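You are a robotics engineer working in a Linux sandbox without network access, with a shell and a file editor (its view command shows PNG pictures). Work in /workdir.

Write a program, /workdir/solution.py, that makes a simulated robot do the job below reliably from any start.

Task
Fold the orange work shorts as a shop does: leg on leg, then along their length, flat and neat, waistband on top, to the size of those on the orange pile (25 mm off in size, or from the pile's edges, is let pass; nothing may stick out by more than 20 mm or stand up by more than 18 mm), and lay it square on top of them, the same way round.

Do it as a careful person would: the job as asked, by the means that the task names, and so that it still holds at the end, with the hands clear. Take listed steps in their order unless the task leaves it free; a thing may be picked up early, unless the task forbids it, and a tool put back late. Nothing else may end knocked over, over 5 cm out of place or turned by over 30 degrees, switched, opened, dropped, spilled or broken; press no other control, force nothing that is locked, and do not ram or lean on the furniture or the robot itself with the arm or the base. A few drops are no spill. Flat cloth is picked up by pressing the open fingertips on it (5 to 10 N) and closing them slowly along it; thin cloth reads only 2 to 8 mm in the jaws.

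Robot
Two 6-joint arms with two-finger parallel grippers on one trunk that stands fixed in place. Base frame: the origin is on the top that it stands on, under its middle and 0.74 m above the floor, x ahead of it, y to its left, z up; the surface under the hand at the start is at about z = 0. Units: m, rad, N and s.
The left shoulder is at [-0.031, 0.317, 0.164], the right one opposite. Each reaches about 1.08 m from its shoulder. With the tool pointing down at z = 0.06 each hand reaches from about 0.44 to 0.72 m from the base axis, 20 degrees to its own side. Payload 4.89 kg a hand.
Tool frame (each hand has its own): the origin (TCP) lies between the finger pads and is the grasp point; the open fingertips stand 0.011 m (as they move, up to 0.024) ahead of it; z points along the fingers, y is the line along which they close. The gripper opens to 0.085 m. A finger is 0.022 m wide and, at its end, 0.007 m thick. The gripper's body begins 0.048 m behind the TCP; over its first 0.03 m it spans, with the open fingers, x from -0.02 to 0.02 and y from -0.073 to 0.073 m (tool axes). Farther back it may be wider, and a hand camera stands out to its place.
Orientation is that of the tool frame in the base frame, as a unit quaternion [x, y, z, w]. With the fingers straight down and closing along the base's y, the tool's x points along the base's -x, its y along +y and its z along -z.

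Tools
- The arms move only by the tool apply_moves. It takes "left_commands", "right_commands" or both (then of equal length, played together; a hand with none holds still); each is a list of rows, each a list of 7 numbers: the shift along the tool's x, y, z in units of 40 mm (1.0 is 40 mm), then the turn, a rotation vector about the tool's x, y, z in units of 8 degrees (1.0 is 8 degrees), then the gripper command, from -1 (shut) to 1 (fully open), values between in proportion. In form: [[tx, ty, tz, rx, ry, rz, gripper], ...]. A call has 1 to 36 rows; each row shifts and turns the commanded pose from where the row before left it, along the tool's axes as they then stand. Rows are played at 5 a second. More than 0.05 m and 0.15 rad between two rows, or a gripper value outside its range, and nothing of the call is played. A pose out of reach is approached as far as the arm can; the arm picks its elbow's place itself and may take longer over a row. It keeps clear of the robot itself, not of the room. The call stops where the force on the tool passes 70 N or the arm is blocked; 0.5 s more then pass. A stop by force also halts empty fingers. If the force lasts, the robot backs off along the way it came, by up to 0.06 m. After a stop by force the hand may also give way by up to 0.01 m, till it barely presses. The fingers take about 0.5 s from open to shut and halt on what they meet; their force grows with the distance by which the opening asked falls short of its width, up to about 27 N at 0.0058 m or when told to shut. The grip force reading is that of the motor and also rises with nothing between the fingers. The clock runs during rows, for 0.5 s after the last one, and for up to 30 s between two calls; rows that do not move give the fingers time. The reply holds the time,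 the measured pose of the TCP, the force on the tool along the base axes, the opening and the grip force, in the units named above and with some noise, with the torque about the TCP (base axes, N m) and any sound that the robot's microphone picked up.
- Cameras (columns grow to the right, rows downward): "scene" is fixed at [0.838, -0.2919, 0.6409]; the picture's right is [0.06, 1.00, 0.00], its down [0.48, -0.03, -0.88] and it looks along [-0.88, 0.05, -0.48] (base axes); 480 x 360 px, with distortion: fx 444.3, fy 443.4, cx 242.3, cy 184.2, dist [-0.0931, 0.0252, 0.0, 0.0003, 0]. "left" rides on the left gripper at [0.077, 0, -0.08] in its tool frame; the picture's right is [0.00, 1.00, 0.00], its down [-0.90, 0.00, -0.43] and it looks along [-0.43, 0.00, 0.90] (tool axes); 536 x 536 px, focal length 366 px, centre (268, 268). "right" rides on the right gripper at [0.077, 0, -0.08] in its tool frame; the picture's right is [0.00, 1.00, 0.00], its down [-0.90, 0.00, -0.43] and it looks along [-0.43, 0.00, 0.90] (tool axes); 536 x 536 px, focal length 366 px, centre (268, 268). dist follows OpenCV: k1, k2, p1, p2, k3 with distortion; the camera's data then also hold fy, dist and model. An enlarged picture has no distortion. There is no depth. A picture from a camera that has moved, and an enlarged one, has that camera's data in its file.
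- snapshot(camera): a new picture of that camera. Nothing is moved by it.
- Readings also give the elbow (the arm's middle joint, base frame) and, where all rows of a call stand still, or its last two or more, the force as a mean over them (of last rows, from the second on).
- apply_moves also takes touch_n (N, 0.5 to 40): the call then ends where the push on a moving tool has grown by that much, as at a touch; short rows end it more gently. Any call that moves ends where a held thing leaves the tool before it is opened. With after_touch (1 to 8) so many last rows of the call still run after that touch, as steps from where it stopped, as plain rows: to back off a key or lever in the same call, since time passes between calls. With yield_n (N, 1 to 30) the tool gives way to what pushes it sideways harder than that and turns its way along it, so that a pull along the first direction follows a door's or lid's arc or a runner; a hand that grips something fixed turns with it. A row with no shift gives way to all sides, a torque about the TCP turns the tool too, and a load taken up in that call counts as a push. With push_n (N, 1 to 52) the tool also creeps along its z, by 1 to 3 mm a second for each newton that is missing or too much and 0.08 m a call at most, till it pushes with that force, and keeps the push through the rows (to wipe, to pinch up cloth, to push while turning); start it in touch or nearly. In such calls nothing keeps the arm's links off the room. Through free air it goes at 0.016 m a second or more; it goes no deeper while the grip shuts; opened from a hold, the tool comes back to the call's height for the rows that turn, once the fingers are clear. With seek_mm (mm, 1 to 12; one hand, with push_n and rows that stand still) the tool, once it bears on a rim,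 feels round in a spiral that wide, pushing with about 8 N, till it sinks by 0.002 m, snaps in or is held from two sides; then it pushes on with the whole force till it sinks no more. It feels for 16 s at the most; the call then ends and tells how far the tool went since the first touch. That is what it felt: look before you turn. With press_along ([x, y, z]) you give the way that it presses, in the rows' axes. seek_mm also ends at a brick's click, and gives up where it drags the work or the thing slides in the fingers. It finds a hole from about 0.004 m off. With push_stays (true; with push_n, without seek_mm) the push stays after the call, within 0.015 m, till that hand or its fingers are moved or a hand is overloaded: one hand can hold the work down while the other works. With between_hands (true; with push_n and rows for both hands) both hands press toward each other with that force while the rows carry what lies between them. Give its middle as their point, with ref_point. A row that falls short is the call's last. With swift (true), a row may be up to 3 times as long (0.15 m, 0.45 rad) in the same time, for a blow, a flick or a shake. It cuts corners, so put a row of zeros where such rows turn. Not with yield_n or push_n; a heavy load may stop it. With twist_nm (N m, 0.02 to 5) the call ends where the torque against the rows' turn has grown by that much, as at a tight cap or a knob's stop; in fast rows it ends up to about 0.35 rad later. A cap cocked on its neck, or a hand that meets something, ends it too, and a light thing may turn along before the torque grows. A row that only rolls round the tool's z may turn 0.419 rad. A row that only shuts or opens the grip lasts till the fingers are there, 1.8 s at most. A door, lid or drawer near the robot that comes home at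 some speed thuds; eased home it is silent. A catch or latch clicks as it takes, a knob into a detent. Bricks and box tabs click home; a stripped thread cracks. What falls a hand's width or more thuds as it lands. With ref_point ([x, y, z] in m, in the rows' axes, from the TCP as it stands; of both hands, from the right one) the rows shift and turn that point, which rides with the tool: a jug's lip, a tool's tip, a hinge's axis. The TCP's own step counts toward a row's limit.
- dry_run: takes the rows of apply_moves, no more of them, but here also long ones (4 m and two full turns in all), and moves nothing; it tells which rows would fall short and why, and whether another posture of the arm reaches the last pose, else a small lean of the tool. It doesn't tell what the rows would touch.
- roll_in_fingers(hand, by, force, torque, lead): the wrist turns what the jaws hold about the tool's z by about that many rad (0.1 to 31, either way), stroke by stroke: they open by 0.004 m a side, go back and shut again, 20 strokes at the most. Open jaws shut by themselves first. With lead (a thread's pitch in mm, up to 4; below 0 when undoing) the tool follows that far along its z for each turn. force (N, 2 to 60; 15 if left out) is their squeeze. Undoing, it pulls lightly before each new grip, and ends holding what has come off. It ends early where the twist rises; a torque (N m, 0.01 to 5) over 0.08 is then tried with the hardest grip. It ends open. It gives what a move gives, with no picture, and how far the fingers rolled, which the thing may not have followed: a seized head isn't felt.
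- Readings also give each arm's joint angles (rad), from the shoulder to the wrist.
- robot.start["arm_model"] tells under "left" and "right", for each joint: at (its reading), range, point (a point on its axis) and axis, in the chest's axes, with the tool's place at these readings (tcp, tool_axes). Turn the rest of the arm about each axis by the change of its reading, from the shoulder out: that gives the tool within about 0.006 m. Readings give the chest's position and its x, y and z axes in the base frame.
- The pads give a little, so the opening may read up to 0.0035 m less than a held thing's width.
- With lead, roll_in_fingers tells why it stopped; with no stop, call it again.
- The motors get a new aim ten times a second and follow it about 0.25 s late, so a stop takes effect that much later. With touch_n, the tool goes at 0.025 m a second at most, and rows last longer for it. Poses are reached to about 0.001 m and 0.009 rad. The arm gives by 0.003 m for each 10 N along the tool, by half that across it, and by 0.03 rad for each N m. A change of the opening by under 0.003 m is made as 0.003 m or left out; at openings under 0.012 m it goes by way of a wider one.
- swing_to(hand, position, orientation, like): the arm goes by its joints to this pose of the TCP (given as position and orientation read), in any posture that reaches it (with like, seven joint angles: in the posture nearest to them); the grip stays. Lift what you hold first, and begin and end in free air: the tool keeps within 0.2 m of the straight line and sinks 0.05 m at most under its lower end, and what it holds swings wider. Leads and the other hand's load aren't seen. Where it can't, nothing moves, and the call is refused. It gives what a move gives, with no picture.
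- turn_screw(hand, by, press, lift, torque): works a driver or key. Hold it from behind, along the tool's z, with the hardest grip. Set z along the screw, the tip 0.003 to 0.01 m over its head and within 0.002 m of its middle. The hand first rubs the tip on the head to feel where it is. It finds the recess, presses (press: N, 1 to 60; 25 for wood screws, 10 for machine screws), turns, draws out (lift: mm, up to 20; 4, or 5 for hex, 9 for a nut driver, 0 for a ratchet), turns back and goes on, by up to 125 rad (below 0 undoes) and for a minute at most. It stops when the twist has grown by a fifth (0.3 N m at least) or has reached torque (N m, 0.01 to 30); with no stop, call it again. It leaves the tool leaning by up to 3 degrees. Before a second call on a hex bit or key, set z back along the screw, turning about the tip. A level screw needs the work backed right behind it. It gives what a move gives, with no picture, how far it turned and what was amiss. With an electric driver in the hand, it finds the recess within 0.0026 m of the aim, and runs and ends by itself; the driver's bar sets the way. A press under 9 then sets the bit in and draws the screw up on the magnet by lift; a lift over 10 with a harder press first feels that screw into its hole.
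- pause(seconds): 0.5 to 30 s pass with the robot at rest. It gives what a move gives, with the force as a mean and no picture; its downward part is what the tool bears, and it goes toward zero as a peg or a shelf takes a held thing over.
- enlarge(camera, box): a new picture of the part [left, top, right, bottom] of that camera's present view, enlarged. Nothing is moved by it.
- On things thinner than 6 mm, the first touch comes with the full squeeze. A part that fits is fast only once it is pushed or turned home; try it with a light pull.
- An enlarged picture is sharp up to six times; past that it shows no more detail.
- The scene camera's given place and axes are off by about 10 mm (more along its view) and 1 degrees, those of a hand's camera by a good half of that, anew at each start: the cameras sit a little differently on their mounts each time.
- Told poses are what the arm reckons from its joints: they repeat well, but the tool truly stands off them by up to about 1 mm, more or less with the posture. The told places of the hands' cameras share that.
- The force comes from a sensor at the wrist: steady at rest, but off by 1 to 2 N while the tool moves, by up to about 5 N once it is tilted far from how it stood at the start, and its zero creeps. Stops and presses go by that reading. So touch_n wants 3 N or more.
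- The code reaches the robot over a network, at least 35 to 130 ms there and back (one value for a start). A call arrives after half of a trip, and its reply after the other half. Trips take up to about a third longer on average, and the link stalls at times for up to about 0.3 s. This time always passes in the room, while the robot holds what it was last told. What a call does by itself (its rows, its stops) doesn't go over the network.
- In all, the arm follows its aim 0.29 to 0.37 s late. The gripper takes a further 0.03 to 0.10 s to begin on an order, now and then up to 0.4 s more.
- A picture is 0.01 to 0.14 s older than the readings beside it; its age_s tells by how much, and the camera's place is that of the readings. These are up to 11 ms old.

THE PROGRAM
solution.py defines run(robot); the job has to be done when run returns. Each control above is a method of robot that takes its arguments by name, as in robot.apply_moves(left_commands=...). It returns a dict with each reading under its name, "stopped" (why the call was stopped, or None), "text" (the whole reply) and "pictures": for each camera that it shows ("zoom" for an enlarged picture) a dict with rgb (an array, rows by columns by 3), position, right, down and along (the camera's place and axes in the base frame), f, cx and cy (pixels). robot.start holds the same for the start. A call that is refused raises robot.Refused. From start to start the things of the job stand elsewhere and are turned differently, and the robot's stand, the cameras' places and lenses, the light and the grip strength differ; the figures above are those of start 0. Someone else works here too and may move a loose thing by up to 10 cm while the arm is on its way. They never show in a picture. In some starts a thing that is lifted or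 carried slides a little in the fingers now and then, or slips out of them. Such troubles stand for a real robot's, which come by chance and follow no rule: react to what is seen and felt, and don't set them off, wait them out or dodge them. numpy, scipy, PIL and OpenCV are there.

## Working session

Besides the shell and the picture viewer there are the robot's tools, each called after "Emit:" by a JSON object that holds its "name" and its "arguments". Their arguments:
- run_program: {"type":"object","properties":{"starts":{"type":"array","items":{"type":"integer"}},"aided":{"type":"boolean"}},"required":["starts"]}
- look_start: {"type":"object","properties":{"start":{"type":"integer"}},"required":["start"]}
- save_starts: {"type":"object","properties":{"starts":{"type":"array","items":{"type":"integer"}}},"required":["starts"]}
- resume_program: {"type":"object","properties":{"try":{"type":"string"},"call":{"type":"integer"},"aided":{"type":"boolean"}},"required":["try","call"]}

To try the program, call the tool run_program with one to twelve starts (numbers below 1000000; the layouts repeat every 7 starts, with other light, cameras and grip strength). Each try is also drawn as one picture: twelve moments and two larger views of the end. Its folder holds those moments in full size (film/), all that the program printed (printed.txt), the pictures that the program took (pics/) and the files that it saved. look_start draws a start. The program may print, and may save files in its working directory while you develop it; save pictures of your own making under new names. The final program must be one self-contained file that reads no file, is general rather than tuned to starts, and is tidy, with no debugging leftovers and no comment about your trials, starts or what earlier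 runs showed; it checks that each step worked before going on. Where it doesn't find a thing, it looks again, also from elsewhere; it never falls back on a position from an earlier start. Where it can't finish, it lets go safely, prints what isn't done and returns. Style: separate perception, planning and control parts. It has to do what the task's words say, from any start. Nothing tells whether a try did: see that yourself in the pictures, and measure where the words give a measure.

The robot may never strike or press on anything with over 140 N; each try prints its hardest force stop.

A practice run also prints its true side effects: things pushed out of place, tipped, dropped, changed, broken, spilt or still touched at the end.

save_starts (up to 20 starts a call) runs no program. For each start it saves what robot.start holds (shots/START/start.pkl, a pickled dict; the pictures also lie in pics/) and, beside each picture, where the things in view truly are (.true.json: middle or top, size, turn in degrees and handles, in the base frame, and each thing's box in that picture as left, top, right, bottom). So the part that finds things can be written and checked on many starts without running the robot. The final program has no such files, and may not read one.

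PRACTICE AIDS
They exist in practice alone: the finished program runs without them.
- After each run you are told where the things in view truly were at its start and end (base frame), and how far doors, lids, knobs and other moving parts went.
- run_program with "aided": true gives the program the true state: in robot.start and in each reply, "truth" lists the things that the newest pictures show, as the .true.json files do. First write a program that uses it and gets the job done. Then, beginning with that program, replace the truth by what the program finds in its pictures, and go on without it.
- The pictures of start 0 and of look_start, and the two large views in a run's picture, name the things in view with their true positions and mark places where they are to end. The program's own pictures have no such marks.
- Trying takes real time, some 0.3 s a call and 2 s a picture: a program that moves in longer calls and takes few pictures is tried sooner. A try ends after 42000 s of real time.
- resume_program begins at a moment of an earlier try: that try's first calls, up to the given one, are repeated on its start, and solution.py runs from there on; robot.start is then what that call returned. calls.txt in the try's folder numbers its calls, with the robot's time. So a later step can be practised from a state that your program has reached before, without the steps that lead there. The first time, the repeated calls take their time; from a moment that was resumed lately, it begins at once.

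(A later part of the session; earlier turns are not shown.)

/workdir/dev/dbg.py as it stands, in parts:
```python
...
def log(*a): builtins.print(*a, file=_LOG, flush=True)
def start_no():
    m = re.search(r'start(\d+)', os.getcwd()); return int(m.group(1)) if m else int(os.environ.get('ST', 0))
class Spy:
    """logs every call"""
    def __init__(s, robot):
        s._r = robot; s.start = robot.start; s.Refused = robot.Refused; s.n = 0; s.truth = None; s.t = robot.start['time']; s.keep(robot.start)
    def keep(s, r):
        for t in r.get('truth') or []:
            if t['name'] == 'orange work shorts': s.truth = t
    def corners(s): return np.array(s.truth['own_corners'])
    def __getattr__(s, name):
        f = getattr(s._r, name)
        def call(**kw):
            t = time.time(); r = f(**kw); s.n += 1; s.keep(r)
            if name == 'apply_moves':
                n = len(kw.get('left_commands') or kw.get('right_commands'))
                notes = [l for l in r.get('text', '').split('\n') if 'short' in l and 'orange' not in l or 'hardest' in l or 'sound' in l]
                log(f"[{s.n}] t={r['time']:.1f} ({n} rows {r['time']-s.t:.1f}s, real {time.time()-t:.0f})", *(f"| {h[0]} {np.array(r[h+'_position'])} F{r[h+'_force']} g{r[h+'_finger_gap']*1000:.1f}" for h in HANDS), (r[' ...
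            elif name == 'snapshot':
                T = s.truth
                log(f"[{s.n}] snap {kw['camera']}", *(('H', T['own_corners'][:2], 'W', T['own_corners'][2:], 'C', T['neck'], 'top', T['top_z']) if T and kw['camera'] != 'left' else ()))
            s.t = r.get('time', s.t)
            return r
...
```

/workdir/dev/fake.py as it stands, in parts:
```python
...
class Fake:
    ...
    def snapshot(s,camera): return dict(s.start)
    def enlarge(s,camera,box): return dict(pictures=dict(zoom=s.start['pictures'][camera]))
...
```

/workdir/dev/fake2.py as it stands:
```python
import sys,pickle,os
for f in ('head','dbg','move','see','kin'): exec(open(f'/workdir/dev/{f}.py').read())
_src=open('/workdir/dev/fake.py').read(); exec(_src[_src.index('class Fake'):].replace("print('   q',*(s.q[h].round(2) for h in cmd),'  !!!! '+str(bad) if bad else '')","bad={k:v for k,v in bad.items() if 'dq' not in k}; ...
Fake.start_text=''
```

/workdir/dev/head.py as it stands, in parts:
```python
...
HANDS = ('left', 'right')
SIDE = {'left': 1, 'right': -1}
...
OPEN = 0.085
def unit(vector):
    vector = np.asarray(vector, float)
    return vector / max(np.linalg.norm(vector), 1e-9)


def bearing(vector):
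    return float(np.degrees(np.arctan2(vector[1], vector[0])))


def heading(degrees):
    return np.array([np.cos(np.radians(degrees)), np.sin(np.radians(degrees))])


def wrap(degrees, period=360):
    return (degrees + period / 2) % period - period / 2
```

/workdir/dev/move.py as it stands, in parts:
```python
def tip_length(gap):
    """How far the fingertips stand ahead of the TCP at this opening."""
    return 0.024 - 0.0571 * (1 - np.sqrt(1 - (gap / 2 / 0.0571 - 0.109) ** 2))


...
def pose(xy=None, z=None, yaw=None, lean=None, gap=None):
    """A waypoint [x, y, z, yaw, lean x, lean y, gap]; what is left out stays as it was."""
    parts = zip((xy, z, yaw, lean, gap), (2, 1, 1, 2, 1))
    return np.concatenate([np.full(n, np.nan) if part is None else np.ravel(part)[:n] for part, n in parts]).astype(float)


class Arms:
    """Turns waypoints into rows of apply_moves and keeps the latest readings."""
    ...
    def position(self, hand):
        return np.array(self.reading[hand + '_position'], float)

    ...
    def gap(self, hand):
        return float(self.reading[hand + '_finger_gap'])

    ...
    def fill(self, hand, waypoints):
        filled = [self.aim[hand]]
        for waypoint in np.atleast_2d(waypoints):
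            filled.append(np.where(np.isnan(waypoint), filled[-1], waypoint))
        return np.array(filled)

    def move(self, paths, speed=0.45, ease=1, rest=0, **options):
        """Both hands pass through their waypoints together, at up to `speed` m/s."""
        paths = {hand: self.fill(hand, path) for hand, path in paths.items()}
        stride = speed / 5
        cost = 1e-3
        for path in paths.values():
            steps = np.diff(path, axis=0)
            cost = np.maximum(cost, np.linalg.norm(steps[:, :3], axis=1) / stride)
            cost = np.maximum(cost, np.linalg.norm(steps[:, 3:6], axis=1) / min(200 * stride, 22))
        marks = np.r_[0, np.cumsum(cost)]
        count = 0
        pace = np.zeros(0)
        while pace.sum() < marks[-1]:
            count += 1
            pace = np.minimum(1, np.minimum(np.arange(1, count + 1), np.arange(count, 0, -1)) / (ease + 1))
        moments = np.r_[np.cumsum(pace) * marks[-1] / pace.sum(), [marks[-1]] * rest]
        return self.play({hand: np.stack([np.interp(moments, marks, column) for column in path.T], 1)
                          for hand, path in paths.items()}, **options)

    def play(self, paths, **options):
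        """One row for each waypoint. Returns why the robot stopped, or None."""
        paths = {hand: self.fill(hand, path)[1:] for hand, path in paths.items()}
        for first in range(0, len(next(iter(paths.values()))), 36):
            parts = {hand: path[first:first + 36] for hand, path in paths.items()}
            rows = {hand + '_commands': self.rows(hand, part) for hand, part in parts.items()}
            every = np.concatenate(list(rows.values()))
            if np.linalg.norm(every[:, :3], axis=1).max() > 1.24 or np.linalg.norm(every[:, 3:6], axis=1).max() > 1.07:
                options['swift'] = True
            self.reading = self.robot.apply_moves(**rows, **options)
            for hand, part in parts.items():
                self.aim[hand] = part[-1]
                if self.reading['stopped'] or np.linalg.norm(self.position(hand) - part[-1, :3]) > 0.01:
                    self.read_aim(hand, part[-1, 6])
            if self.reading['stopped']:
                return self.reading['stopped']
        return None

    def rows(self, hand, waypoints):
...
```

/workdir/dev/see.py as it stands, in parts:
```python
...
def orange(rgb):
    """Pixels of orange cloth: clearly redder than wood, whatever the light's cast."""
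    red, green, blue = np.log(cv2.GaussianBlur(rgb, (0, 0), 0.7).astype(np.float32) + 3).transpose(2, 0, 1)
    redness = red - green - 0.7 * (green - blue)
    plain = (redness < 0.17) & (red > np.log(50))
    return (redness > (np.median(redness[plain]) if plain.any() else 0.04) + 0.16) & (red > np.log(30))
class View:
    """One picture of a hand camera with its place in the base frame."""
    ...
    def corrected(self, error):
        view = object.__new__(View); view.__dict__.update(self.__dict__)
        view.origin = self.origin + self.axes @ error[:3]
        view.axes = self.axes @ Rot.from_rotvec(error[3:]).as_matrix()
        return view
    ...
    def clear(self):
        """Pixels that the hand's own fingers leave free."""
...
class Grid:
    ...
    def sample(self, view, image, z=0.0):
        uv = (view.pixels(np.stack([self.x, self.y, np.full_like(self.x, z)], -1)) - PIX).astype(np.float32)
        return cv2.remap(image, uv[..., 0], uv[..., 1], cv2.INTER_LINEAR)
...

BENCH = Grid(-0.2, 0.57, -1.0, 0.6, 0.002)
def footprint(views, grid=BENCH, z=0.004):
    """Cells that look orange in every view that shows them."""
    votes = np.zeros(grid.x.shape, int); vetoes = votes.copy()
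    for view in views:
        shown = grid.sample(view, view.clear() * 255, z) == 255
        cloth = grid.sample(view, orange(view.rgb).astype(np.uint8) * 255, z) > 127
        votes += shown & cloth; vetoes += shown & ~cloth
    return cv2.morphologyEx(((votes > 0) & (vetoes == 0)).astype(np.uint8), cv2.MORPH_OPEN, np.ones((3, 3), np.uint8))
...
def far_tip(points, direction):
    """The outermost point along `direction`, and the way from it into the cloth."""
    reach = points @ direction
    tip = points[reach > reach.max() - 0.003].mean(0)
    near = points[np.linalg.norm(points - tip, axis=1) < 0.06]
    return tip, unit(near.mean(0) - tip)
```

View /workdir/pics/a.png

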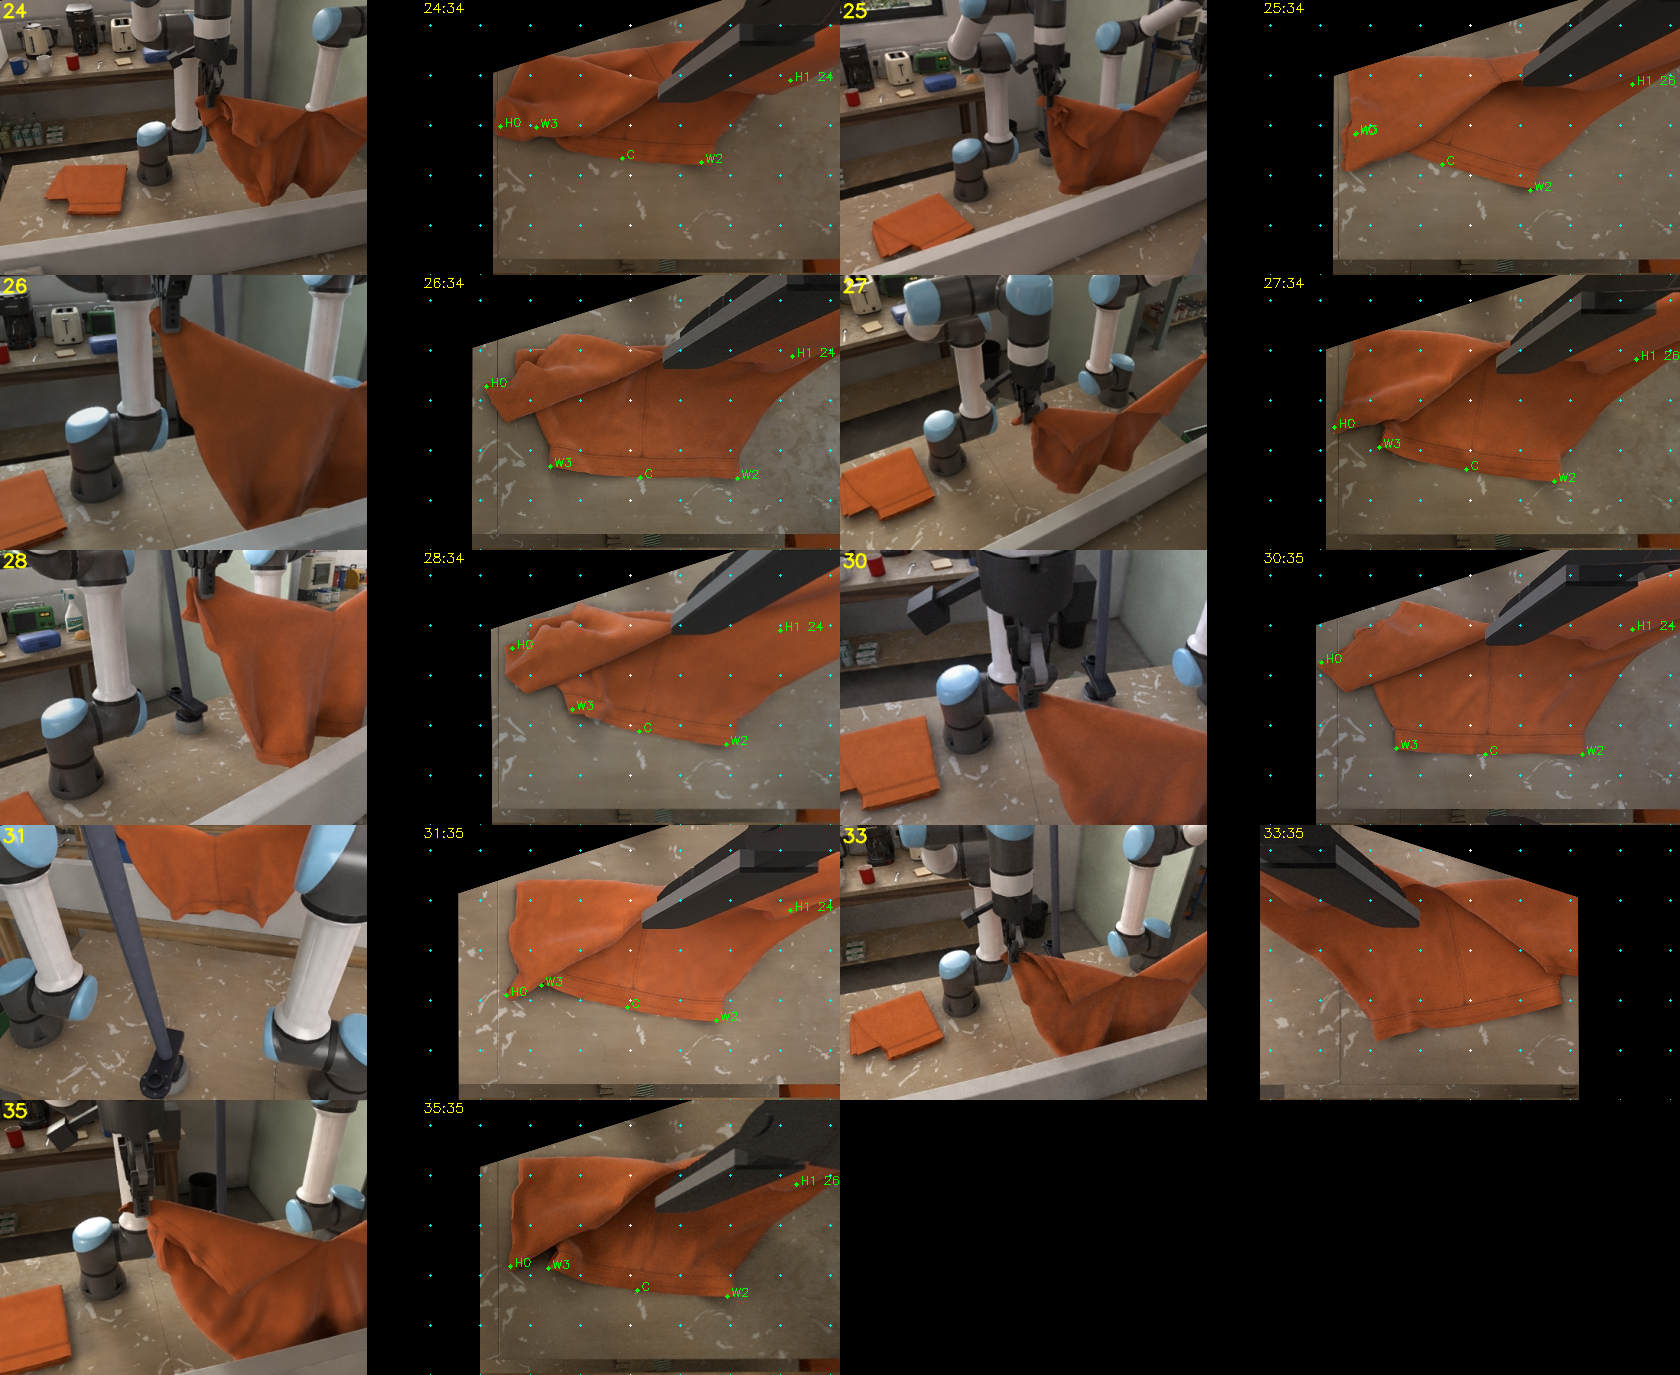

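```bash
cd /workdir; python3 - <<'E'
s=open('dev/dbg.py').read()
s=s.replace("s.truth = None;","s.truth = None; s.pile = None;").replace("s.truth = t\n","s.truth = t\n            if t['name'] == 'folded orange shorts' and t['centre'][2] > 0.02: s.pile = t\n").replace(" and kw['camera'] != 'left'","")
open('dev/dbg.py','w').write(s)
s=open('dev/move.py').read()
a=s.index('    def move('); b=s.index('    def play(')
s=s[:a]+'''    def move(self, paths, speed=0.45, ease=1, then=None, **options):
        """Both hands pass through their waypoints together, at up to `speed` m/s; the rows `then` follow."""
        paths = {hand: self.fill(hand, path) for hand, path in paths.items()}
        stride = speed / 5
        cost = 1e-3
        for path in paths.values():
            steps = np.diff(path, axis=0)
            cost = np.maximum(cost, np.linalg.norm(steps[:, :3], axis=1) / stride)
            cost = np.maximum(cost, np.linalg.norm(steps[:, 3:6], axis=1) / min(200 * stride, 22))
        marks = np.r_[0, np.cumsum(cost)]
        count = 0
        pace = np.zeros(0)
        while pace.sum() < marks[-1]:
            count += 1
            pace = np.minimum(1, np.minimum(np.arange(1, count + 1), np.arange(count, 0, -1)) / (ease + 1))
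        moments = np.cumsum(pace) * marks[-1] / pace.sum()
        then = then or {}
        still = [pose()] * max(map(len, then.values()), default=0)
        return self.play({hand: [*np.stack([np.interp(moments, marks, column) for column in path.T], 1),
                                 *then.get(hand, still)] for hand, path in paths.items()}, **options)

'''+s[b:]
open('dev/move.py','w').write(s)
s=open('dev/see.py').read()
s=s.replace("BENCH = Grid(-0.2, 0.57, -1.0, 0.6, 0.002)","BENCH = Grid(0.0, 0.57, -0.5, 0.5, 0.002)")
s=s.replace("""        shown = grid.sample(view, view.clear() * 255, z) == 255
        cloth = grid.sample(view, orange(view.rgb).astype(np.uint8) * 255, z) > 127
""","""        both = grid.sample(view, np.dstack([view.clear(), orange(view.rgb)]).astype(np.uint8) * 255, z)
        shown, cloth = both[..., 0] == 255, both[..., 1] > 127
""")
open('dev/see.py','w').write(s)
E
cat > dev/job.py <<'E'
REST = {h: [pose()] for h in HANDS}
class Job:
    def __init__(s, robot):
        s.robot = robot; s.arms = Arms(robot); s.errors = {h: np.zeros(6) for h in HANDS}
    def look(s, hand):
        return View(s.robot.snapshot(camera=hand)['pictures'][hand], hand, s.arms.gap(hand)).corrected(s.errors[hand])
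    def both(s): return [s.look(h) for h in HANDS]
    def zooms(s, view, size=170):
        m = cv2.morphologyEx((orange(view.rgb) & (view.clear() > 0)).astype(np.uint8), cv2.MORPH_OPEN, np.ones((5, 5), np.uint8)); m[400:] = 0
        n, l, st, _ = cv2.connectedComponentsWithStats(m)
        if n < 2: return
        k = 1 + np.argmax(st[1:, 4]); x, y, w, h = st[k, :4]; m = l == k
        for v in np.linspace(max(0, min(y - 5, 536 - size)), min(536 - size, max(0, y + h + 5 - size)), int(np.ceil((h + 10) / size))):
            for u in np.linspace(max(0, min(x - 5, 536 - size)), min(536 - size, max(0, x + w + 5 - size)), int(np.ceil((w + 10) / size))):
                if m[int(v):int(v) + size, int(u):int(u) + size].sum() > 300: s.robot.enlarge(camera=view.hand, box=[int(u), int(v), int(u) + size, int(v) + size])
    def survey(s):
        a = s.arms; views = []
        a.move({h: pose(z=0.42, gap=OPEN) for h in HANDS}, ease=0)
        a.move({'left': pose((0.35, 0.2), 0.3, 40), 'right': pose((0.25, -0.62), 0.48, -90)}, 0.6, then=REST); views += s.both()
        a.move({'left': pose((0.33, 0.22), 0.25, -20), 'right': pose((0.36, -0.3), 0.27, 0)}, 0.6, then=REST); views += s.both()
        a.move({h: pose((0.33, 0.22 * SIDE[h]), 0.5, -90 * SIDE[h]) for h in HANDS}, 0.6, then=REST); views += s.both()
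        s.errors = mount_errors(views); log('calib', mount_errors.info[0]); pickle.dump(s.errors, open('errors.pkl', 'wb'))
    def pinch(s, spots, gap=0.07, z=0.0, via=None, lean=(0, 0)):
        a = s.arms; rows = {}
        for h, (xy, yaw) in spots.items():
            rows[h] = [pose(z=z + tip_length(gap) + d) for d in (0.03, 0.01, 0, 0)]
            rows[h] += [pose(xy + 0.0015 * k * heading(yaw), z + tip_length(g), gap=g) for g, k in zip(np.linspace(gap, 0, 5)[1:], (1, -1, 1, -1))] + [pose(xy)]
        if a.move({h: (via or {}).get(h, []) + [pose(xy, 0.075 + z, yaw, lean, gap)] for h, (xy, yaw) in spots.items()}, 0.5, then=rows): return False
        return all(a.gap(h) > 0.001 for h in spots)
    def release_rows(s, z=0.004, gap=0.045):
        return [pose(z=z + tip_length(0) + 0.004), pose(z=z + tip_length(gap / 2), gap=gap / 2), pose(z=z + tip_length(gap), gap=gap), pose(), pose(z=z + 0.045), pose(z=z + 0.085)]
    def overview(s, zoom=False, label='', y=0.0):
        s.arms.move({h: pose((0.35, y + 0.15 * SIDE[h]), 0.46, -90 * SIDE[h], (0, 0), OPEN) for h in HANDS}, 0.6, then=REST)
        log('OVER', label); views = s.both()
        if zoom:
            for v in views: s.zooms(v)
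        return views
    def tip(s, views, direction, y0=-0.45, x0=0.12):
        m = footprint(views); m[(BENCH.y < y0) | (BENCH.x < x0)] = 0
        tip, inward = far_tip(blob_points(m), np.array(direction, float))
        C = s.robot.corners(); d = np.linalg.norm(C - np.r_[tip, 0], axis=1); i = int(np.argmin(d))
        log('TIP', tip, round(bearing(inward)), 'HHWW'[i] + str(i), round(d[i], 3))
        return tip, inward, i
    def stretch(s, most, force=5):
        a = s.arms; line = a.position('left') - a.position('right'); d = np.linalg.norm(line)
        a.move({h: pose(*np.split(a.position(h) + SIDE[h] * unit(line) * max(most - d, 0.002) / 2, [2])) for h in HANDS}, 0.12, ease=0, touch_n=force)
        d = np.linalg.norm(a.position('left') - a.position('right')); log('SPAN', round(d, 3)); return d
    def shake(s, hands, dx=0.04):
        a = s.arms
        a.play({h: [pose(a.aim[h][:2] + (k * dx, 0)) for k in (-1, -1, 0, 0, -1, -1, 0, 0, 0)] for h in hands})
    def scene(s, label): log('SCENE', label); s.robot.snapshot(camera='scene')
def yaw_near(yaw, hand): return -90 * SIDE[hand] + wrap(yaw + 90 * SIDE[hand])
def chain(*steps): return {h: [st[h] for st in steps] for h in steps[0]}
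def pair(x, y, z, half, **kw): return {h: pose((x, y + SIDE[h] * half), z, **kw) for h in HANDS}
def to_waistband(job, xy, z, yaw):
    a = job.arms
    if not job.pinch({'right': (np.array(xy), yaw)}, OPEN, z, {'right': [pose(xy, 0.3, yaw)]}): return
    a.move({'right': [pose((0.26, -0.14), 0.3), pose((0.33, -0.04), 0.70, 90, (0, 25)), pose((0.35, -0.08), 0.58, lean=(0, 15)), pose((0.41, -0.56), 0.22, lean=(0, 0))],
            'left': [pose(), pose((0.36, 0.35), 0.42), pose(), pose((0.36, 0.0), 0.36)]}, 0.45, then=REST)
    tip, inward, i = job.tip([job.look('left')], (0, 1))
    if not job.pinch({'left': (tip + 0.025 * inward, yaw_near(bearing(inward), 'left'))}): return
    a.move({'right': [pose((0.43, -0.42), 0.15), pose(z=0.2, gap=OPEN), pose(z=0.35), pose((0.38, -0.35), 0.42), pose(), pose((0.36, 0.0), 0.36)],
            'left': [pose(), pose(), pose((0.34, -0.02), 0.3, -90), pose((0.32, 0.02), 0.755, lean=(0, -35)), pose((0.33, 0.08), 0.68, lean=(0, -25)), pose((0.38, 0.70), 0.26, lean=(0, 0))]}, 0.45, then=REST)
    tip, inward, i = job.tip([job.look('right')], (0, -1))
    if not job.pinch({'right': (tip + 0.025 * inward, yaw_near(bearing(inward), 'right'))}): return
    a.move({'left': [pose((0.40, 0.55), 0.45), pose((0.49, 0.27), 0.54, -90)], 'right': [pose((0.40, 0.02), 0.3), pose((0.49, -0.27), 0.54, 90)]}, 0.45)
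    half = (job.stretch(0.62) - 0.005) / 2
    job.scene('HH')
    a.move(chain(pair(0.53, 0, 0.50, half), pair(0.52, 0, 0.43, half), pair(0.21, 0, 0.26, half), pair(0.17, 0, 0.2, 0.2)), 0.3,
           then={h: [pose(z=0.21, gap=OPEN), pose(z=0.23), pose(z=0.26)] for h in HANDS})
    return True
E
cat > dev/e7.py <<'E'
def waist(robot):
    C = robot.corners(); W = C[2:, :2]; W = W[np.argsort(-W[:, 1])]
    along = unit(W[1] - W[0]); inward = np.array([-along[1], along[0]]); inward *= np.sign(inward @ (np.array(robot.truth['centre'][:2]) - W[0]))
    return W, along, inward
def sheet(F, e, span, shift, vc, alpha, theta=0.0, lift=0.0):
    """hands on the waistband while the cloth lies on the table up to v=vc and rises at alpha"""
    n = np.array([e[1], -e[0]]); out = {}
    t = np.array([np.cos(np.radians(theta)), -np.sin(np.radians(theta))]); ax = np.array([-t[1], t[0]]); M = np.stack([n, e], 1)
    m0 = np.array([0.15, vc])
    for h, u in span.items():
        d = np.array([u, 0.03]) - m0; r = -d @ ax
        xy = F + M @ (m0 - (0, 0.275)) + shift * (M @ ax) + (d @ t) * (M @ t) - r * np.cos(np.radians(alpha)) * (M @ ax)
        out[h] = pose(xy, r * np.sin(np.radians(alpha)) + 0.024 + lift, yaw_near(bearing(M @ t) + (0 if h == 'left' else 180), h))
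    return out
def run(robot):
    robot = Spy(robot); job = Job(robot); a = job.arms; k = start_no() % 12
    job.survey(); pile = robot.pile
    if not to_waistband(job, *[((0.10, -0.14), 0.035, 90), ((0.16, -0.13), 0.003, 90)][k // 6]): return
    job.overview(True, 'HH'); variant = k % 3; branch = (k // 3) % 2
    W, along, inward = waist(robot); log('WAIST', W.ravel(), np.linalg.norm(W[0] - W[1]), 'variant', variant, branch)
    if np.linalg.norm(W[0] - W[1]) < 0.28: return
    if variant == 1:
        spots = {h: (W[i] + SIDE[h] * along * 0.022 + 0.015 * inward, yaw_near(bearing(SIDE[h] * along), h)) for i, h in enumerate(HANDS)}
        if not job.pinch(spots, 0.055): return
        half = np.linalg.norm(W[0] - W[1]) / 2 - 0.025
        a.move(chain({h: pose(z=0.12) for h in HANDS}, {h: pose((0.3, SIDE[h] * half), 0.56, -90 * SIDE[h]) for h in HANDS}), 0.4)
        half = (job.stretch(0.39) - 0.008) / 2; job.shake(HANDS); job.scene('WW')
        a.move(chain(pair(0.14, -0.0, 0.53, half), pair(0.14, 0, 0.47, half), pair(0.35, 0, 0.25, half), pair(0.49, 0, 0.04, half)), 0.3, then={h: job.release_rows() for h in HANDS})
        job.overview(True, 'WW'); W, along, inward = waist(robot); log('WAIST', W.ravel(), np.linalg.norm(W[0] - W[1]))
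    mid = W.mean(0); R = np.linalg.norm(W[0] - W[1]) / 2
    a.move({'right': pose((0.36, -0.42), 0.35)}, 0.6)
    if variant < 2:
        yaw = bearing(-inward); yaw = wrap(yaw)
        if not job.pinch({'left': (W[0] + 0.015 * along + 0.022 * inward, yaw)}, 0.055): return
        r = R - 0.028
        path = [pose(mid + 0.022 * inward - along * r * np.cos(t), 0.03 + 0.85 * r * np.sin(t), lean=along * 45 * t / np.pi) for t in np.linspace(0, np.pi, 7)[1:]]
        path[-1][:2] += 0.012 * along; path[-1][2] = 0.032
        end = path[-1][:2]
        a.move({'left': path}, 0.22, then={'left': [pose(z=0.034, gap=0.02), pose(z=0.04, gap=0.04), pose(end + 0.01 * along, 0.06), pose(end + 0.02 * along, 0.1)]})
    else:
        if not job.pinch({'left': (mid + 0.022 * inward, wrap(bearing(-inward)))}, 0.06): return
        a.move({'left': [pose(z=0.2), pose((0.3, 0.05), 0.56), pose((0.15, 0.05), 0.56, -90, (0, 30))]}, 0.35, then={'left': [pose()] * 2}); job.scene('C')
        a.move({'left': [pose((0.15, 0.05), 0.5), pose((0.35, 0.04), 0.27, lean=(0, 20)), pose((0.48, 0.04), 0.04, lean=(0, 0))]}, 0.3, then={'left': job.release_rows()})
    job.overview(True, 'half', -0.05)
    C = robot.corners(); W = C[2:, :2].mean(0); N = np.array(robot.truth['neck'][:2]); log('MATCH W', C[2] - C[3], 'len', np.linalg.norm(W - N))
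    along = unit(W - N); inward = np.array([-along[1], along[0]]); inward *= np.sign(inward @ (np.array(robot.truth['centre'][:2]) - W))
    spots = {'left': (N + 0.02 * along + 0.018 * inward, yaw_near(bearing(along), 'left')), 'right': (W - 0.022 * along + 0.018 * inward, yaw_near(bearing(-along), 'right'))}
    d = np.linalg.norm(spots['left'][0] - spots['right'][0])
    if d < 0.125 or along[1] > -0.5: log('too close', d); return
    if not job.pinch(spots, 0.06, 0.001): return
    F = np.array([0.22, 0.07]); e = heading(10); span = {'left': 0.02, 'right': 0.02 + d}
    a.move(chain({h: pose(z=0.12) for h in HANDS}, sheet(F, e, span, 0.02, 0.48, 90, 10, 0.07)), 0.4)
    span['right'] = 0.02 + job.stretch(0.19) - 0.004; job.shake(HANDS); job.scene('WC'); job.both()
    a.move(chain(sheet(F, e, span, 0.10, 0.48, 90, 10, 0.03), sheet(F, e, span, 0.095, 0.48, 88, 10, -0.01), sheet(F, e, span, 0.0, 0.40, 58, 10), sheet(F, e, span, 0, 0.275, 75, 3)), 0.25, then=REST)
    log('HEM'); job.both(); C = robot.corners(); hem = np.mean((C[:2, :2] - F) @ e); log('hem at', hem, (C[:2, :2] - F) @ np.array([e[1], -e[0]]))
    F = F + e * np.clip(hem - 0.205, -0.05, 0.02)
    end = sheet(F, e, span, 0, 0.275, 180, 0, 0.02)
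    a.move(chain(sheet(F, e, span, 0, 0.275, 90, 0, -0.03), sheet(F, e, span, 0, 0.275, 135, 0, -0.04), end), 0.22, then={h: job.release_rows() for h in HANDS})
    views = job.overview(True, 'packet', -0.05)
    P = blob_points(footprint(views, z=0.01)); n = np.array([e[1], -e[0]]); u, v = P @ n, P @ e
    log('PACKET', np.ptp(u), np.ptp(v), 'top', robot.truth['top_z'])
    E = heading(pile['yaw'] + 90); Nn = np.array([E[1], -E[0]]); PF = np.array(pile['centre'][:2]) - 0.139 * E - 0.155 * Nn; turn = bearing(E) - bearing(e)
    a.move({'left': pose((0.36, 0.4), 0.35)}, 0.6)
    yaw = bearing(n); lean = -15 * Nn
    if branch == 0:
        u0 = u.min() + 0.14; v0 = v[np.abs(u - u0) < 0.02].min()
        if not job.pinch({'right': (u0 * n + (v0 + 0.018) * e, yaw)}, 0.07, 0.002, {'right': [pose(z=0.3, yaw=yaw)]}): return
        g = PF + 0.14 * Nn
        a.move({'right': [pose(z=0.1), pose(a.aim['right'][:2] + 0.14 * e, 0.36), pose((0.43, -0.42), 0.36), pose(g + 0.33 * E, 0.35, yaw + turn)]}, 0.3, then={'right': [pose()] * 2}); job.scene('carry'); job.look('left')
        a.move({'right': [pose(g + 0.32 * E, 0.31), pose(g + 0.15 * E, 0.2, lean=lean), pose(g + 0.03 * E, 0.07)]}, 0.2, then={'right': job.release_rows(0.036, 0.06)})
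    else:
        u0 = u.min() + 0.115; v0 = v[np.abs(u - u0) < 0.02].max()
        if not job.pinch({'right': (u0 * n + (v0 - 0.018) * e, yaw)}, 0.06, 0.001, {'right': [pose(z=0.3, yaw=yaw)]}): return
        def one(*args):
            p = sheet(PF, E, {'right': 0.115}, *args)['right']; p[2] += 0.032; p[3] = yaw + turn; return p
        a.move({'right': [pose(z=0.1), pose(a.aim['right'][:2] - 0.2 * e, 0.3), pose(a.aim['right'][:2] - 0.1 * e, 0.55), pose((0.43, -0.42), 0.55), one(0.08, 0.48, 90, 0, 0.04)]}, 0.3, then={'right': [pose()] * 2}); job.scene('carry'); job.look('left')
        end = one(0, 0.275, 180, 0, 0.02); end[4:6] = lean
        a.move({'right': [one(0.075, 0.48, 88, 0, -0.01), one(0, 0.40, 58), one(0, 0.275, 75), one(0, 0.275, 90, 0, -0.03), one(0, 0.275, 135, 0, -0.04), end]}, 0.22, then={'right': job.release_rows(0.04)})
    a.move({'right': [pose(z=0.25), pose((0.2, -0.62), 0.48, -90, (0, 0), OPEN)]}, 0.5, then=REST); log('OVER pile'); job.zooms(job.look('right')); job.scene('end')
    log('END', robot.truth)
E
cat > /tmp/t.py <<'E'
exec(open('/workdir/dev/fake2.py').read()); exec(open('/workdir/dev/job.py').read()); exec(open('/workdir/dev/e7.py').read())
r=Fake(int(os.environ.get('ST',0))%7); r.state['text']=''; r.state['stopped']=None
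for h in HANDS: r.start['pictures'].setdefault(h,r.start['pictures']['scene'])
mount_errors=lambda v:{h:np.zeros(6) for h in HANDS}; mount_errors.info=[0]
pickle.dump=lambda *a:0
tips=iter([((0.35,-0.07),(0,-1),0),((0.34,0.08),(0,1),3)])
Job.tip=lambda s,*a,**k:[np.array(v) if i<2 else v for i,v in enumerate(next(tips))]
Job.zooms=lambda *a:0
_st=Job.stretch; Job.stretch=lambda s,most,force=5:_st(s,most-0.03)
_ov=Job.overview
def ov(s,z=False,label='',y=0):
    T=s.robot.truth
    if label in('HH','WW'): T['own_corners']=[[0,0,0],[0,0,0],[0.48,0.185,0],[0.47,-0.185,0]]
    if label=='half': T['own_corners']=[[0.42,-0.2,0],[0.42,-0.2,0],[0.48,-0.185,0],[0.47,-0.185,0]]
    return _ov(s,z,label,y)
Job.overview=ov
def keep(s,r):
    if s.truth is None: s.truth=dict(centre=[0.3,0,0],neck=[0.47,0,0],own_corners=[[0,0,0]]*4,top_z=0); s.pile=dict(centre=eval(os.environ.get('P','[0.207,-0.688]')),yaw=-84)
Spy.keep=keep
blob_points=lambda m: np.array([(x,y) for x in np.arange(0.22,0.5,0.01) for y in np.arange(-0.2,0.1,0.01)])
run(r)
E
for st in 0 4 5; do echo ST $st; ST=$st python3 /tmp/t.py 2>&1 | grep -A1 '!!!!\|Error\|Trace\|^END' | sed 's/F\[[^]]*\]//g' | cut -c1-170; done;  P='[0.077,-0.68]' ST=3 python3 /tmp/t.py 2>&1 | tail -14 | sed 's/F\[[^]]*\]//g' | cut -c1-170
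```

```text
ST 0
  !!!! {'l.table': (0.007, 11)}
[27] t=42.4 (16 rows 3.7s, real 0) | l [ 0.448 -0.188  0.1  ]  g40.0 | r [ 0.36 -0.42  0.35]  g85.0  
--
END {'centre': [0.3, 0, 0], 'neck': [0.47, 0, 0], 'own_corners': [[0.42, -0.2, 0], [0.42, -0.2, 0], [0.48, -0.185, 0], [0.47, -0.185, 0]], 'top_z': 0}
ST 4
  !!!! {'l.wall': (0.015, 13), 'r.wall': (0.015, 13)}
[30] t=47.2 (20 rows 47.2s, real 0) | l [0.49  0.176 0.089]  g45.0 | r [ 0.49  -0.176  0.089]  g45.0  
--
  !!!! {'l.table': (0.007, 11)}
[36] t=57.4 (16 rows 3.7s, real 0) | l [ 0.448 -0.188  0.1  ]  g40.0 | r [ 0.36 -0.42  0.35]  g85.0  
--
END {'centre': [0.3, 0, 0], 'neck': [0.47, 0, 0], 'own_corners': [[0.42, -0.2, 0], [0.42, -0.2, 0], [0.48, -0.185, 0], [0.47, -0.185, 0]], 'top_z': 0}
ST 5
END {'centre': [0.3, 0, 0], 'neck': [0.47, 0, 0], 'own_corners': [[0.42, -0.2, 0], [0.42, -0.2, 0], [0.48, -0.185, 0], [0.47, -0.185, 0]], 'top_z': 0}
[45] t=63.1 (4 rows 63.1s, real 0) | l [0.36 0.4  0.35]  g85.0 | r [ 0.35 -0.2   0.46]  g85.0  
[46] t=68.0 (22 rows 4.9s, real 0) | l [0.36 0.4  0.35]  g85.0 | r [0.485 0.03  0.025]  g3.0  
[47] t=73.7 (26 rows 5.7s, real 0) | l [0.36 0.4  0.35]  g85.0 | r [ 0.218 -0.625  0.546]  g3.0  
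SCENE carry
[48] snap scene H [[0.42, -0.2, 0], [0.42, -0.2, 0]] W [[0.48, -0.185, 0], [0.47, -0.185, 0]] C [0.47, 0, 0] top 0
[49] snap left H [[0.42, -0.2, 0], [0.42, -0.2, 0]] W [[0.48, -0.185, 0], [0.47, -0.185, 0]] C [0.47, 0, 0] top 0
  !!!! {'r.pole': (0.019, 18)}
[50] t=79.8 (28 rows 79.8s, real 0) | l [0.36 0.4  0.35]  g85.0 | r [ 0.178 -0.629  0.125]  g45.0  
[51] t=81.5 (6 rows 1.7s, real 0) | l [0.36 0.4  0.35]  g85.0 | r [ 0.2  -0.62  0.48]  g85.0  
OVER pile
[52] snap right H [[0.42, -0.2, 0], [0.42, -0.2, 0]] W [[0.48, -0.185, 0], [0.47, -0.185, 0]] C [0.47, 0, 0] top 0
SCENE end
[53] snap scene H [[0.42, -0.2, 0], [0.42, -0.2, 0]] W [[0.48, -0.185, 0], [0.47, -0.185, 0]] C [0.47, 0, 0] top 0
END {'centre': [0.3, 0, 0], 'neck': [0.47, 0, 0], 'own_corners': [[0.42, -0.2, 0], [0.42, -0.2, 0], [0.48, -0.185, 0], [0.47, -0.185, 0]], 'top_z': 0}
```

```bash
cd /workdir; ls; ls runs; wc -l dev/*.py; cat dev/head.py dev/dbg.py dev/move.py
```

```text
dev
errors.pkl
pics
runs
shots
solution.py
start0
002_start1
003_start0
004_start0
005_start0
005_start1
005_start2
005_start3
006_start12
006_start13
006_start14
006_start16
006_start17
006_start18
006_start19
006_start20
006_start21
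006_start22
006_start23
007_start0
008_start2
009_start0
009_start1
009_start2
009_start3
009_start4
009_start5
009_start6
010_start24
010_start25
010_start26
010_start27
010_start28
010_start30
010_start31
010_start32
010_start33
010_start34
010_start35
   30 dev/dbg.py
   18 dev/e1.py
   27 dev/e2.py
   64 dev/e3.py
   15 dev/e4.py
   19 dev/e5.py
  137 dev/e6.py
   80 dev/e7.py
   32 dev/fake.py
    4 dev/fake2.py
   28 dev/head.py
   71 dev/job.py
   43 dev/kin.py
  169 dev/lib.py
  103 dev/move.py
  114 dev/see.py
    7 dev/sheet.py
   47 dev/show.py
   46 dev/viz.py
 1054 total
import cv2
import numpy as np
from scipy import ndimage
from scipy.optimize import least_squares
from scipy.spatial.transform import Rotation as Rot

HANDS = ('left', 'right')
SIDE = {'left': 1, 'right': -1}
OTHER = {'left': 'right', 'right': 'left'}
OPEN = 0.085


def unit(vector):
    vector = np.asarray(vector, float)
    return vector / max(np.linalg.norm(vector), 1e-9)


def bearing(vector):
    return float(np.degrees(np.arctan2(vector[1], vector[0])))


def heading(degrees):
    return np.array([np.cos(np.radians(degrees)), np.sin(np.radians(degrees))])


def wrap(degrees, period=360):
    return (degrees + period / 2) % period - period / 2

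import os, re, time, pickle, builtins
_LOG = open('log.txt', 'a') if os.path.basename(os.getcwd()) != 'workdir' else None
np.set_printoptions(precision=3, suppress=True, linewidth=220)
def log(*a): builtins.print(*a, file=_LOG, flush=True)
def start_no():
    m = re.search(r'start(\d+)', os.getcwd()); return int(m.group(1)) if m else int(os.environ.get('ST', 0))
class Spy:
    """logs every call"""
    def __init__(s, robot):
        s._r = robot; s.start = robot.start; s.Refused = robot.Refused; s.n = 0; s.truth = None; s.pile = None; s.t = robot.start['time']; s.keep(robot.start)
    def keep(s, r):
        for t in r.get('truth') or []:
            if t['name'] == 'orange work shorts': s.truth = t
            if t['name'] == 'folded orange shorts' and t['centre'][2] > 0.02: s.pile = t
    def corners(s): return np.array(s.truth['own_corners'])
    def __getattr__(s, name):
        f = getattr(s._r, name)
        def call(**kw):
            t = time.time(); r = f(**kw); s.n += 1; s.keep(r)
            if name == 'apply_moves':
                n = len(kw.get('left_commands') or kw.get('right_commands'))
                notes = [l for l in r.get('text', '').split('\n') if 'short' in l and 'orange' not in l or 'hardest' in l or 'sound' in l]
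                log(f"[{s.n}] t={r['time']:.1f} ({n} rows {r['time']-s.t:.1f}s, real {time.time()-t:.0f})", *(f"| {h[0]} {np.array(r[h+'_position'])} F{r[h+'_force']} g{r[h+'_finger_gap']*1000:.1f}" for h in HANDS), (r['stopped'] or '')[:70], ' '.join(notes)[:200])
            elif name == 'snapshot':
                T = s.truth
                log(f"[{s.n}] snap {kw['camera']}", *(('H', T['own_corners'][:2], 'W', T['own_corners'][2:], 'C', T['neck'], 'top', T['top_z']) if T else ()))
            s.t = r.get('time', s.t)
            return r
        return call

def tip_length(gap):
    """How far the fingertips stand ahead of the TCP at this opening."""
    return 0.024 - 0.0571 * (1 - np.sqrt(1 - (gap / 2 / 0.0571 - 0.109) ** 2))


def tool_axes(yaw, lean=(0, 0)):
    """Fingers down, camera looking toward the bearing `yaw`; `lean` swings the fingers toward +x, +y (degrees)."""
    upright = Rot.from_euler('z', yaw, degrees=True).as_matrix() @ np.diag([-1.0, 1.0, -1.0])
    return Rot.from_rotvec([lean[1], -lean[0], 0], degrees=True).as_matrix() @ upright


def pose(xy=None, z=None, yaw=None, lean=None, gap=None):
    """A waypoint [x, y, z, yaw, lean x, lean y, gap]; what is left out stays as it was."""
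    parts = zip((xy, z, yaw, lean, gap), (2, 1, 1, 2, 1))
    return np.concatenate([np.full(n, np.nan) if part is None else np.ravel(part)[:n] for part, n in parts]).astype(float)


class Arms:
    """Turns waypoints into rows of apply_moves and keeps the latest readings."""

    def __init__(self, robot):
        self.robot, self.reading = robot, robot.start
        self.aim = {}
        for hand in HANDS:
            gap = self.gap(hand)
            self.read_aim(hand, gap if gap > 0.02 else 0.0)

    def position(self, hand):
        return np.array(self.reading[hand + '_position'], float)

    def axes(self, hand):
        return Rot.from_quat(self.reading[hand + '_orientation']).as_matrix()

    def gap(self, hand):
        return float(self.reading[hand + '_finger_gap'])

    def force(self, hand):
        return np.array(self.reading[hand + '_force'], float)

    def read_aim(self, hand, gap):
        axes, joints = self.axes(hand), self.reading[hand + '_joint angles']
        along = axes[:, 2]
        lean = unit(along[:2]) * np.degrees(np.arccos(np.clip(-along[2], -1, 1)))
        yaw = bearing(-(tool_axes(0, lean) @ np.diag([-1.0, 1.0, -1.0])).T @ axes[:, 0])
        by_joints = SIDE[hand] * np.degrees(joints[-1] - joints[0])
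        self.aim[hand] = pose(self.position(hand), self.position(hand)[2], by_joints + wrap(yaw - by_joints), lean, gap)

    def fill(self, hand, waypoints):
        filled = [self.aim[hand]]
        for waypoint in np.atleast_2d(waypoints):
            filled.append(np.where(np.isnan(waypoint), filled[-1], waypoint))
        return np.array(filled)

    def move(self, paths, speed=0.45, ease=1, then=None, **options):
        """Both hands pass through their waypoints together, at up to `speed` m/s; the rows `then` follow."""
        paths = {hand: self.fill(hand, path) for hand, path in paths.items()}
        stride = speed / 5
        cost = 1e-3
        for path in paths.values():
            steps = np.diff(path, axis=0)
            cost = np.maximum(cost, np.linalg.norm(steps[:, :3], axis=1) / stride)
            cost = np.maximum(cost, np.linalg.norm(steps[:, 3:6], axis=1) / min(200 * stride, 22))
        marks = np.r_[0, np.cumsum(cost)]
        count = 0
        pace = np.zeros(0)
        while pace.sum() < marks[-1]:
            count += 1
            pace = np.minimum(1, np.minimum(np.arange(1, count + 1), np.arange(count, 0, -1)) / (ease + 1))
        moments = np.cumsum(pace) * marks[-1] / pace.sum()
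        then = then or {}
        still = [pose()] * max(map(len, then.values()), default=0)
        return self.play({hand: [*np.stack([np.interp(moments, marks, column) for column in path.T], 1),
                                 *then.get(hand, still)] for hand, path in paths.items()}, **options)

    def play(self, paths, **options):
        """One row for each waypoint. Returns why the robot stopped, or None."""
        paths = {hand: self.fill(hand, path)[1:] for hand, path in paths.items()}
        for first in range(0, len(next(iter(paths.values()))), 36):
            parts = {hand: path[first:first + 36] for hand, path in paths.items()}
            rows = {hand + '_commands': self.rows(hand, part) for hand, part in parts.items()}
            every = np.concatenate(list(rows.values()))
            if np.linalg.norm(every[:, :3], axis=1).max() > 1.24 or np.linalg.norm(every[:, 3:6], axis=1).max() > 1.07:
                options['swift'] = True
            self.reading = self.robot.apply_moves(**rows, **options)
            for hand, part in parts.items():
                self.aim[hand] = part[-1]
                if self.reading['stopped'] or np.linalg.norm(self.position(hand) - part[-1, :3]) > 0.01:
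                    self.read_aim(hand, part[-1, 6])
            if self.reading['stopped']:
                return self.reading['stopped']
        return None

    def rows(self, hand, waypoints):
        place, axes = self.position(hand), self.axes(hand)
        rows = []
        for waypoint in waypoints:
            goal = tool_axes(waypoint[3], waypoint[4:6])
            turn = Rot.from_matrix(axes.T @ goal).as_rotvec(degrees=True)
            grip = np.clip(2 * waypoint[6] / OPEN - 1, -1, 1)
            rows.append([*(axes.T @ (waypoint[:3] - place) / 0.04).tolist(), *(turn / 8).tolist(), float(grip)])
            place, axes = waypoint[:3], goal
        return rows
```

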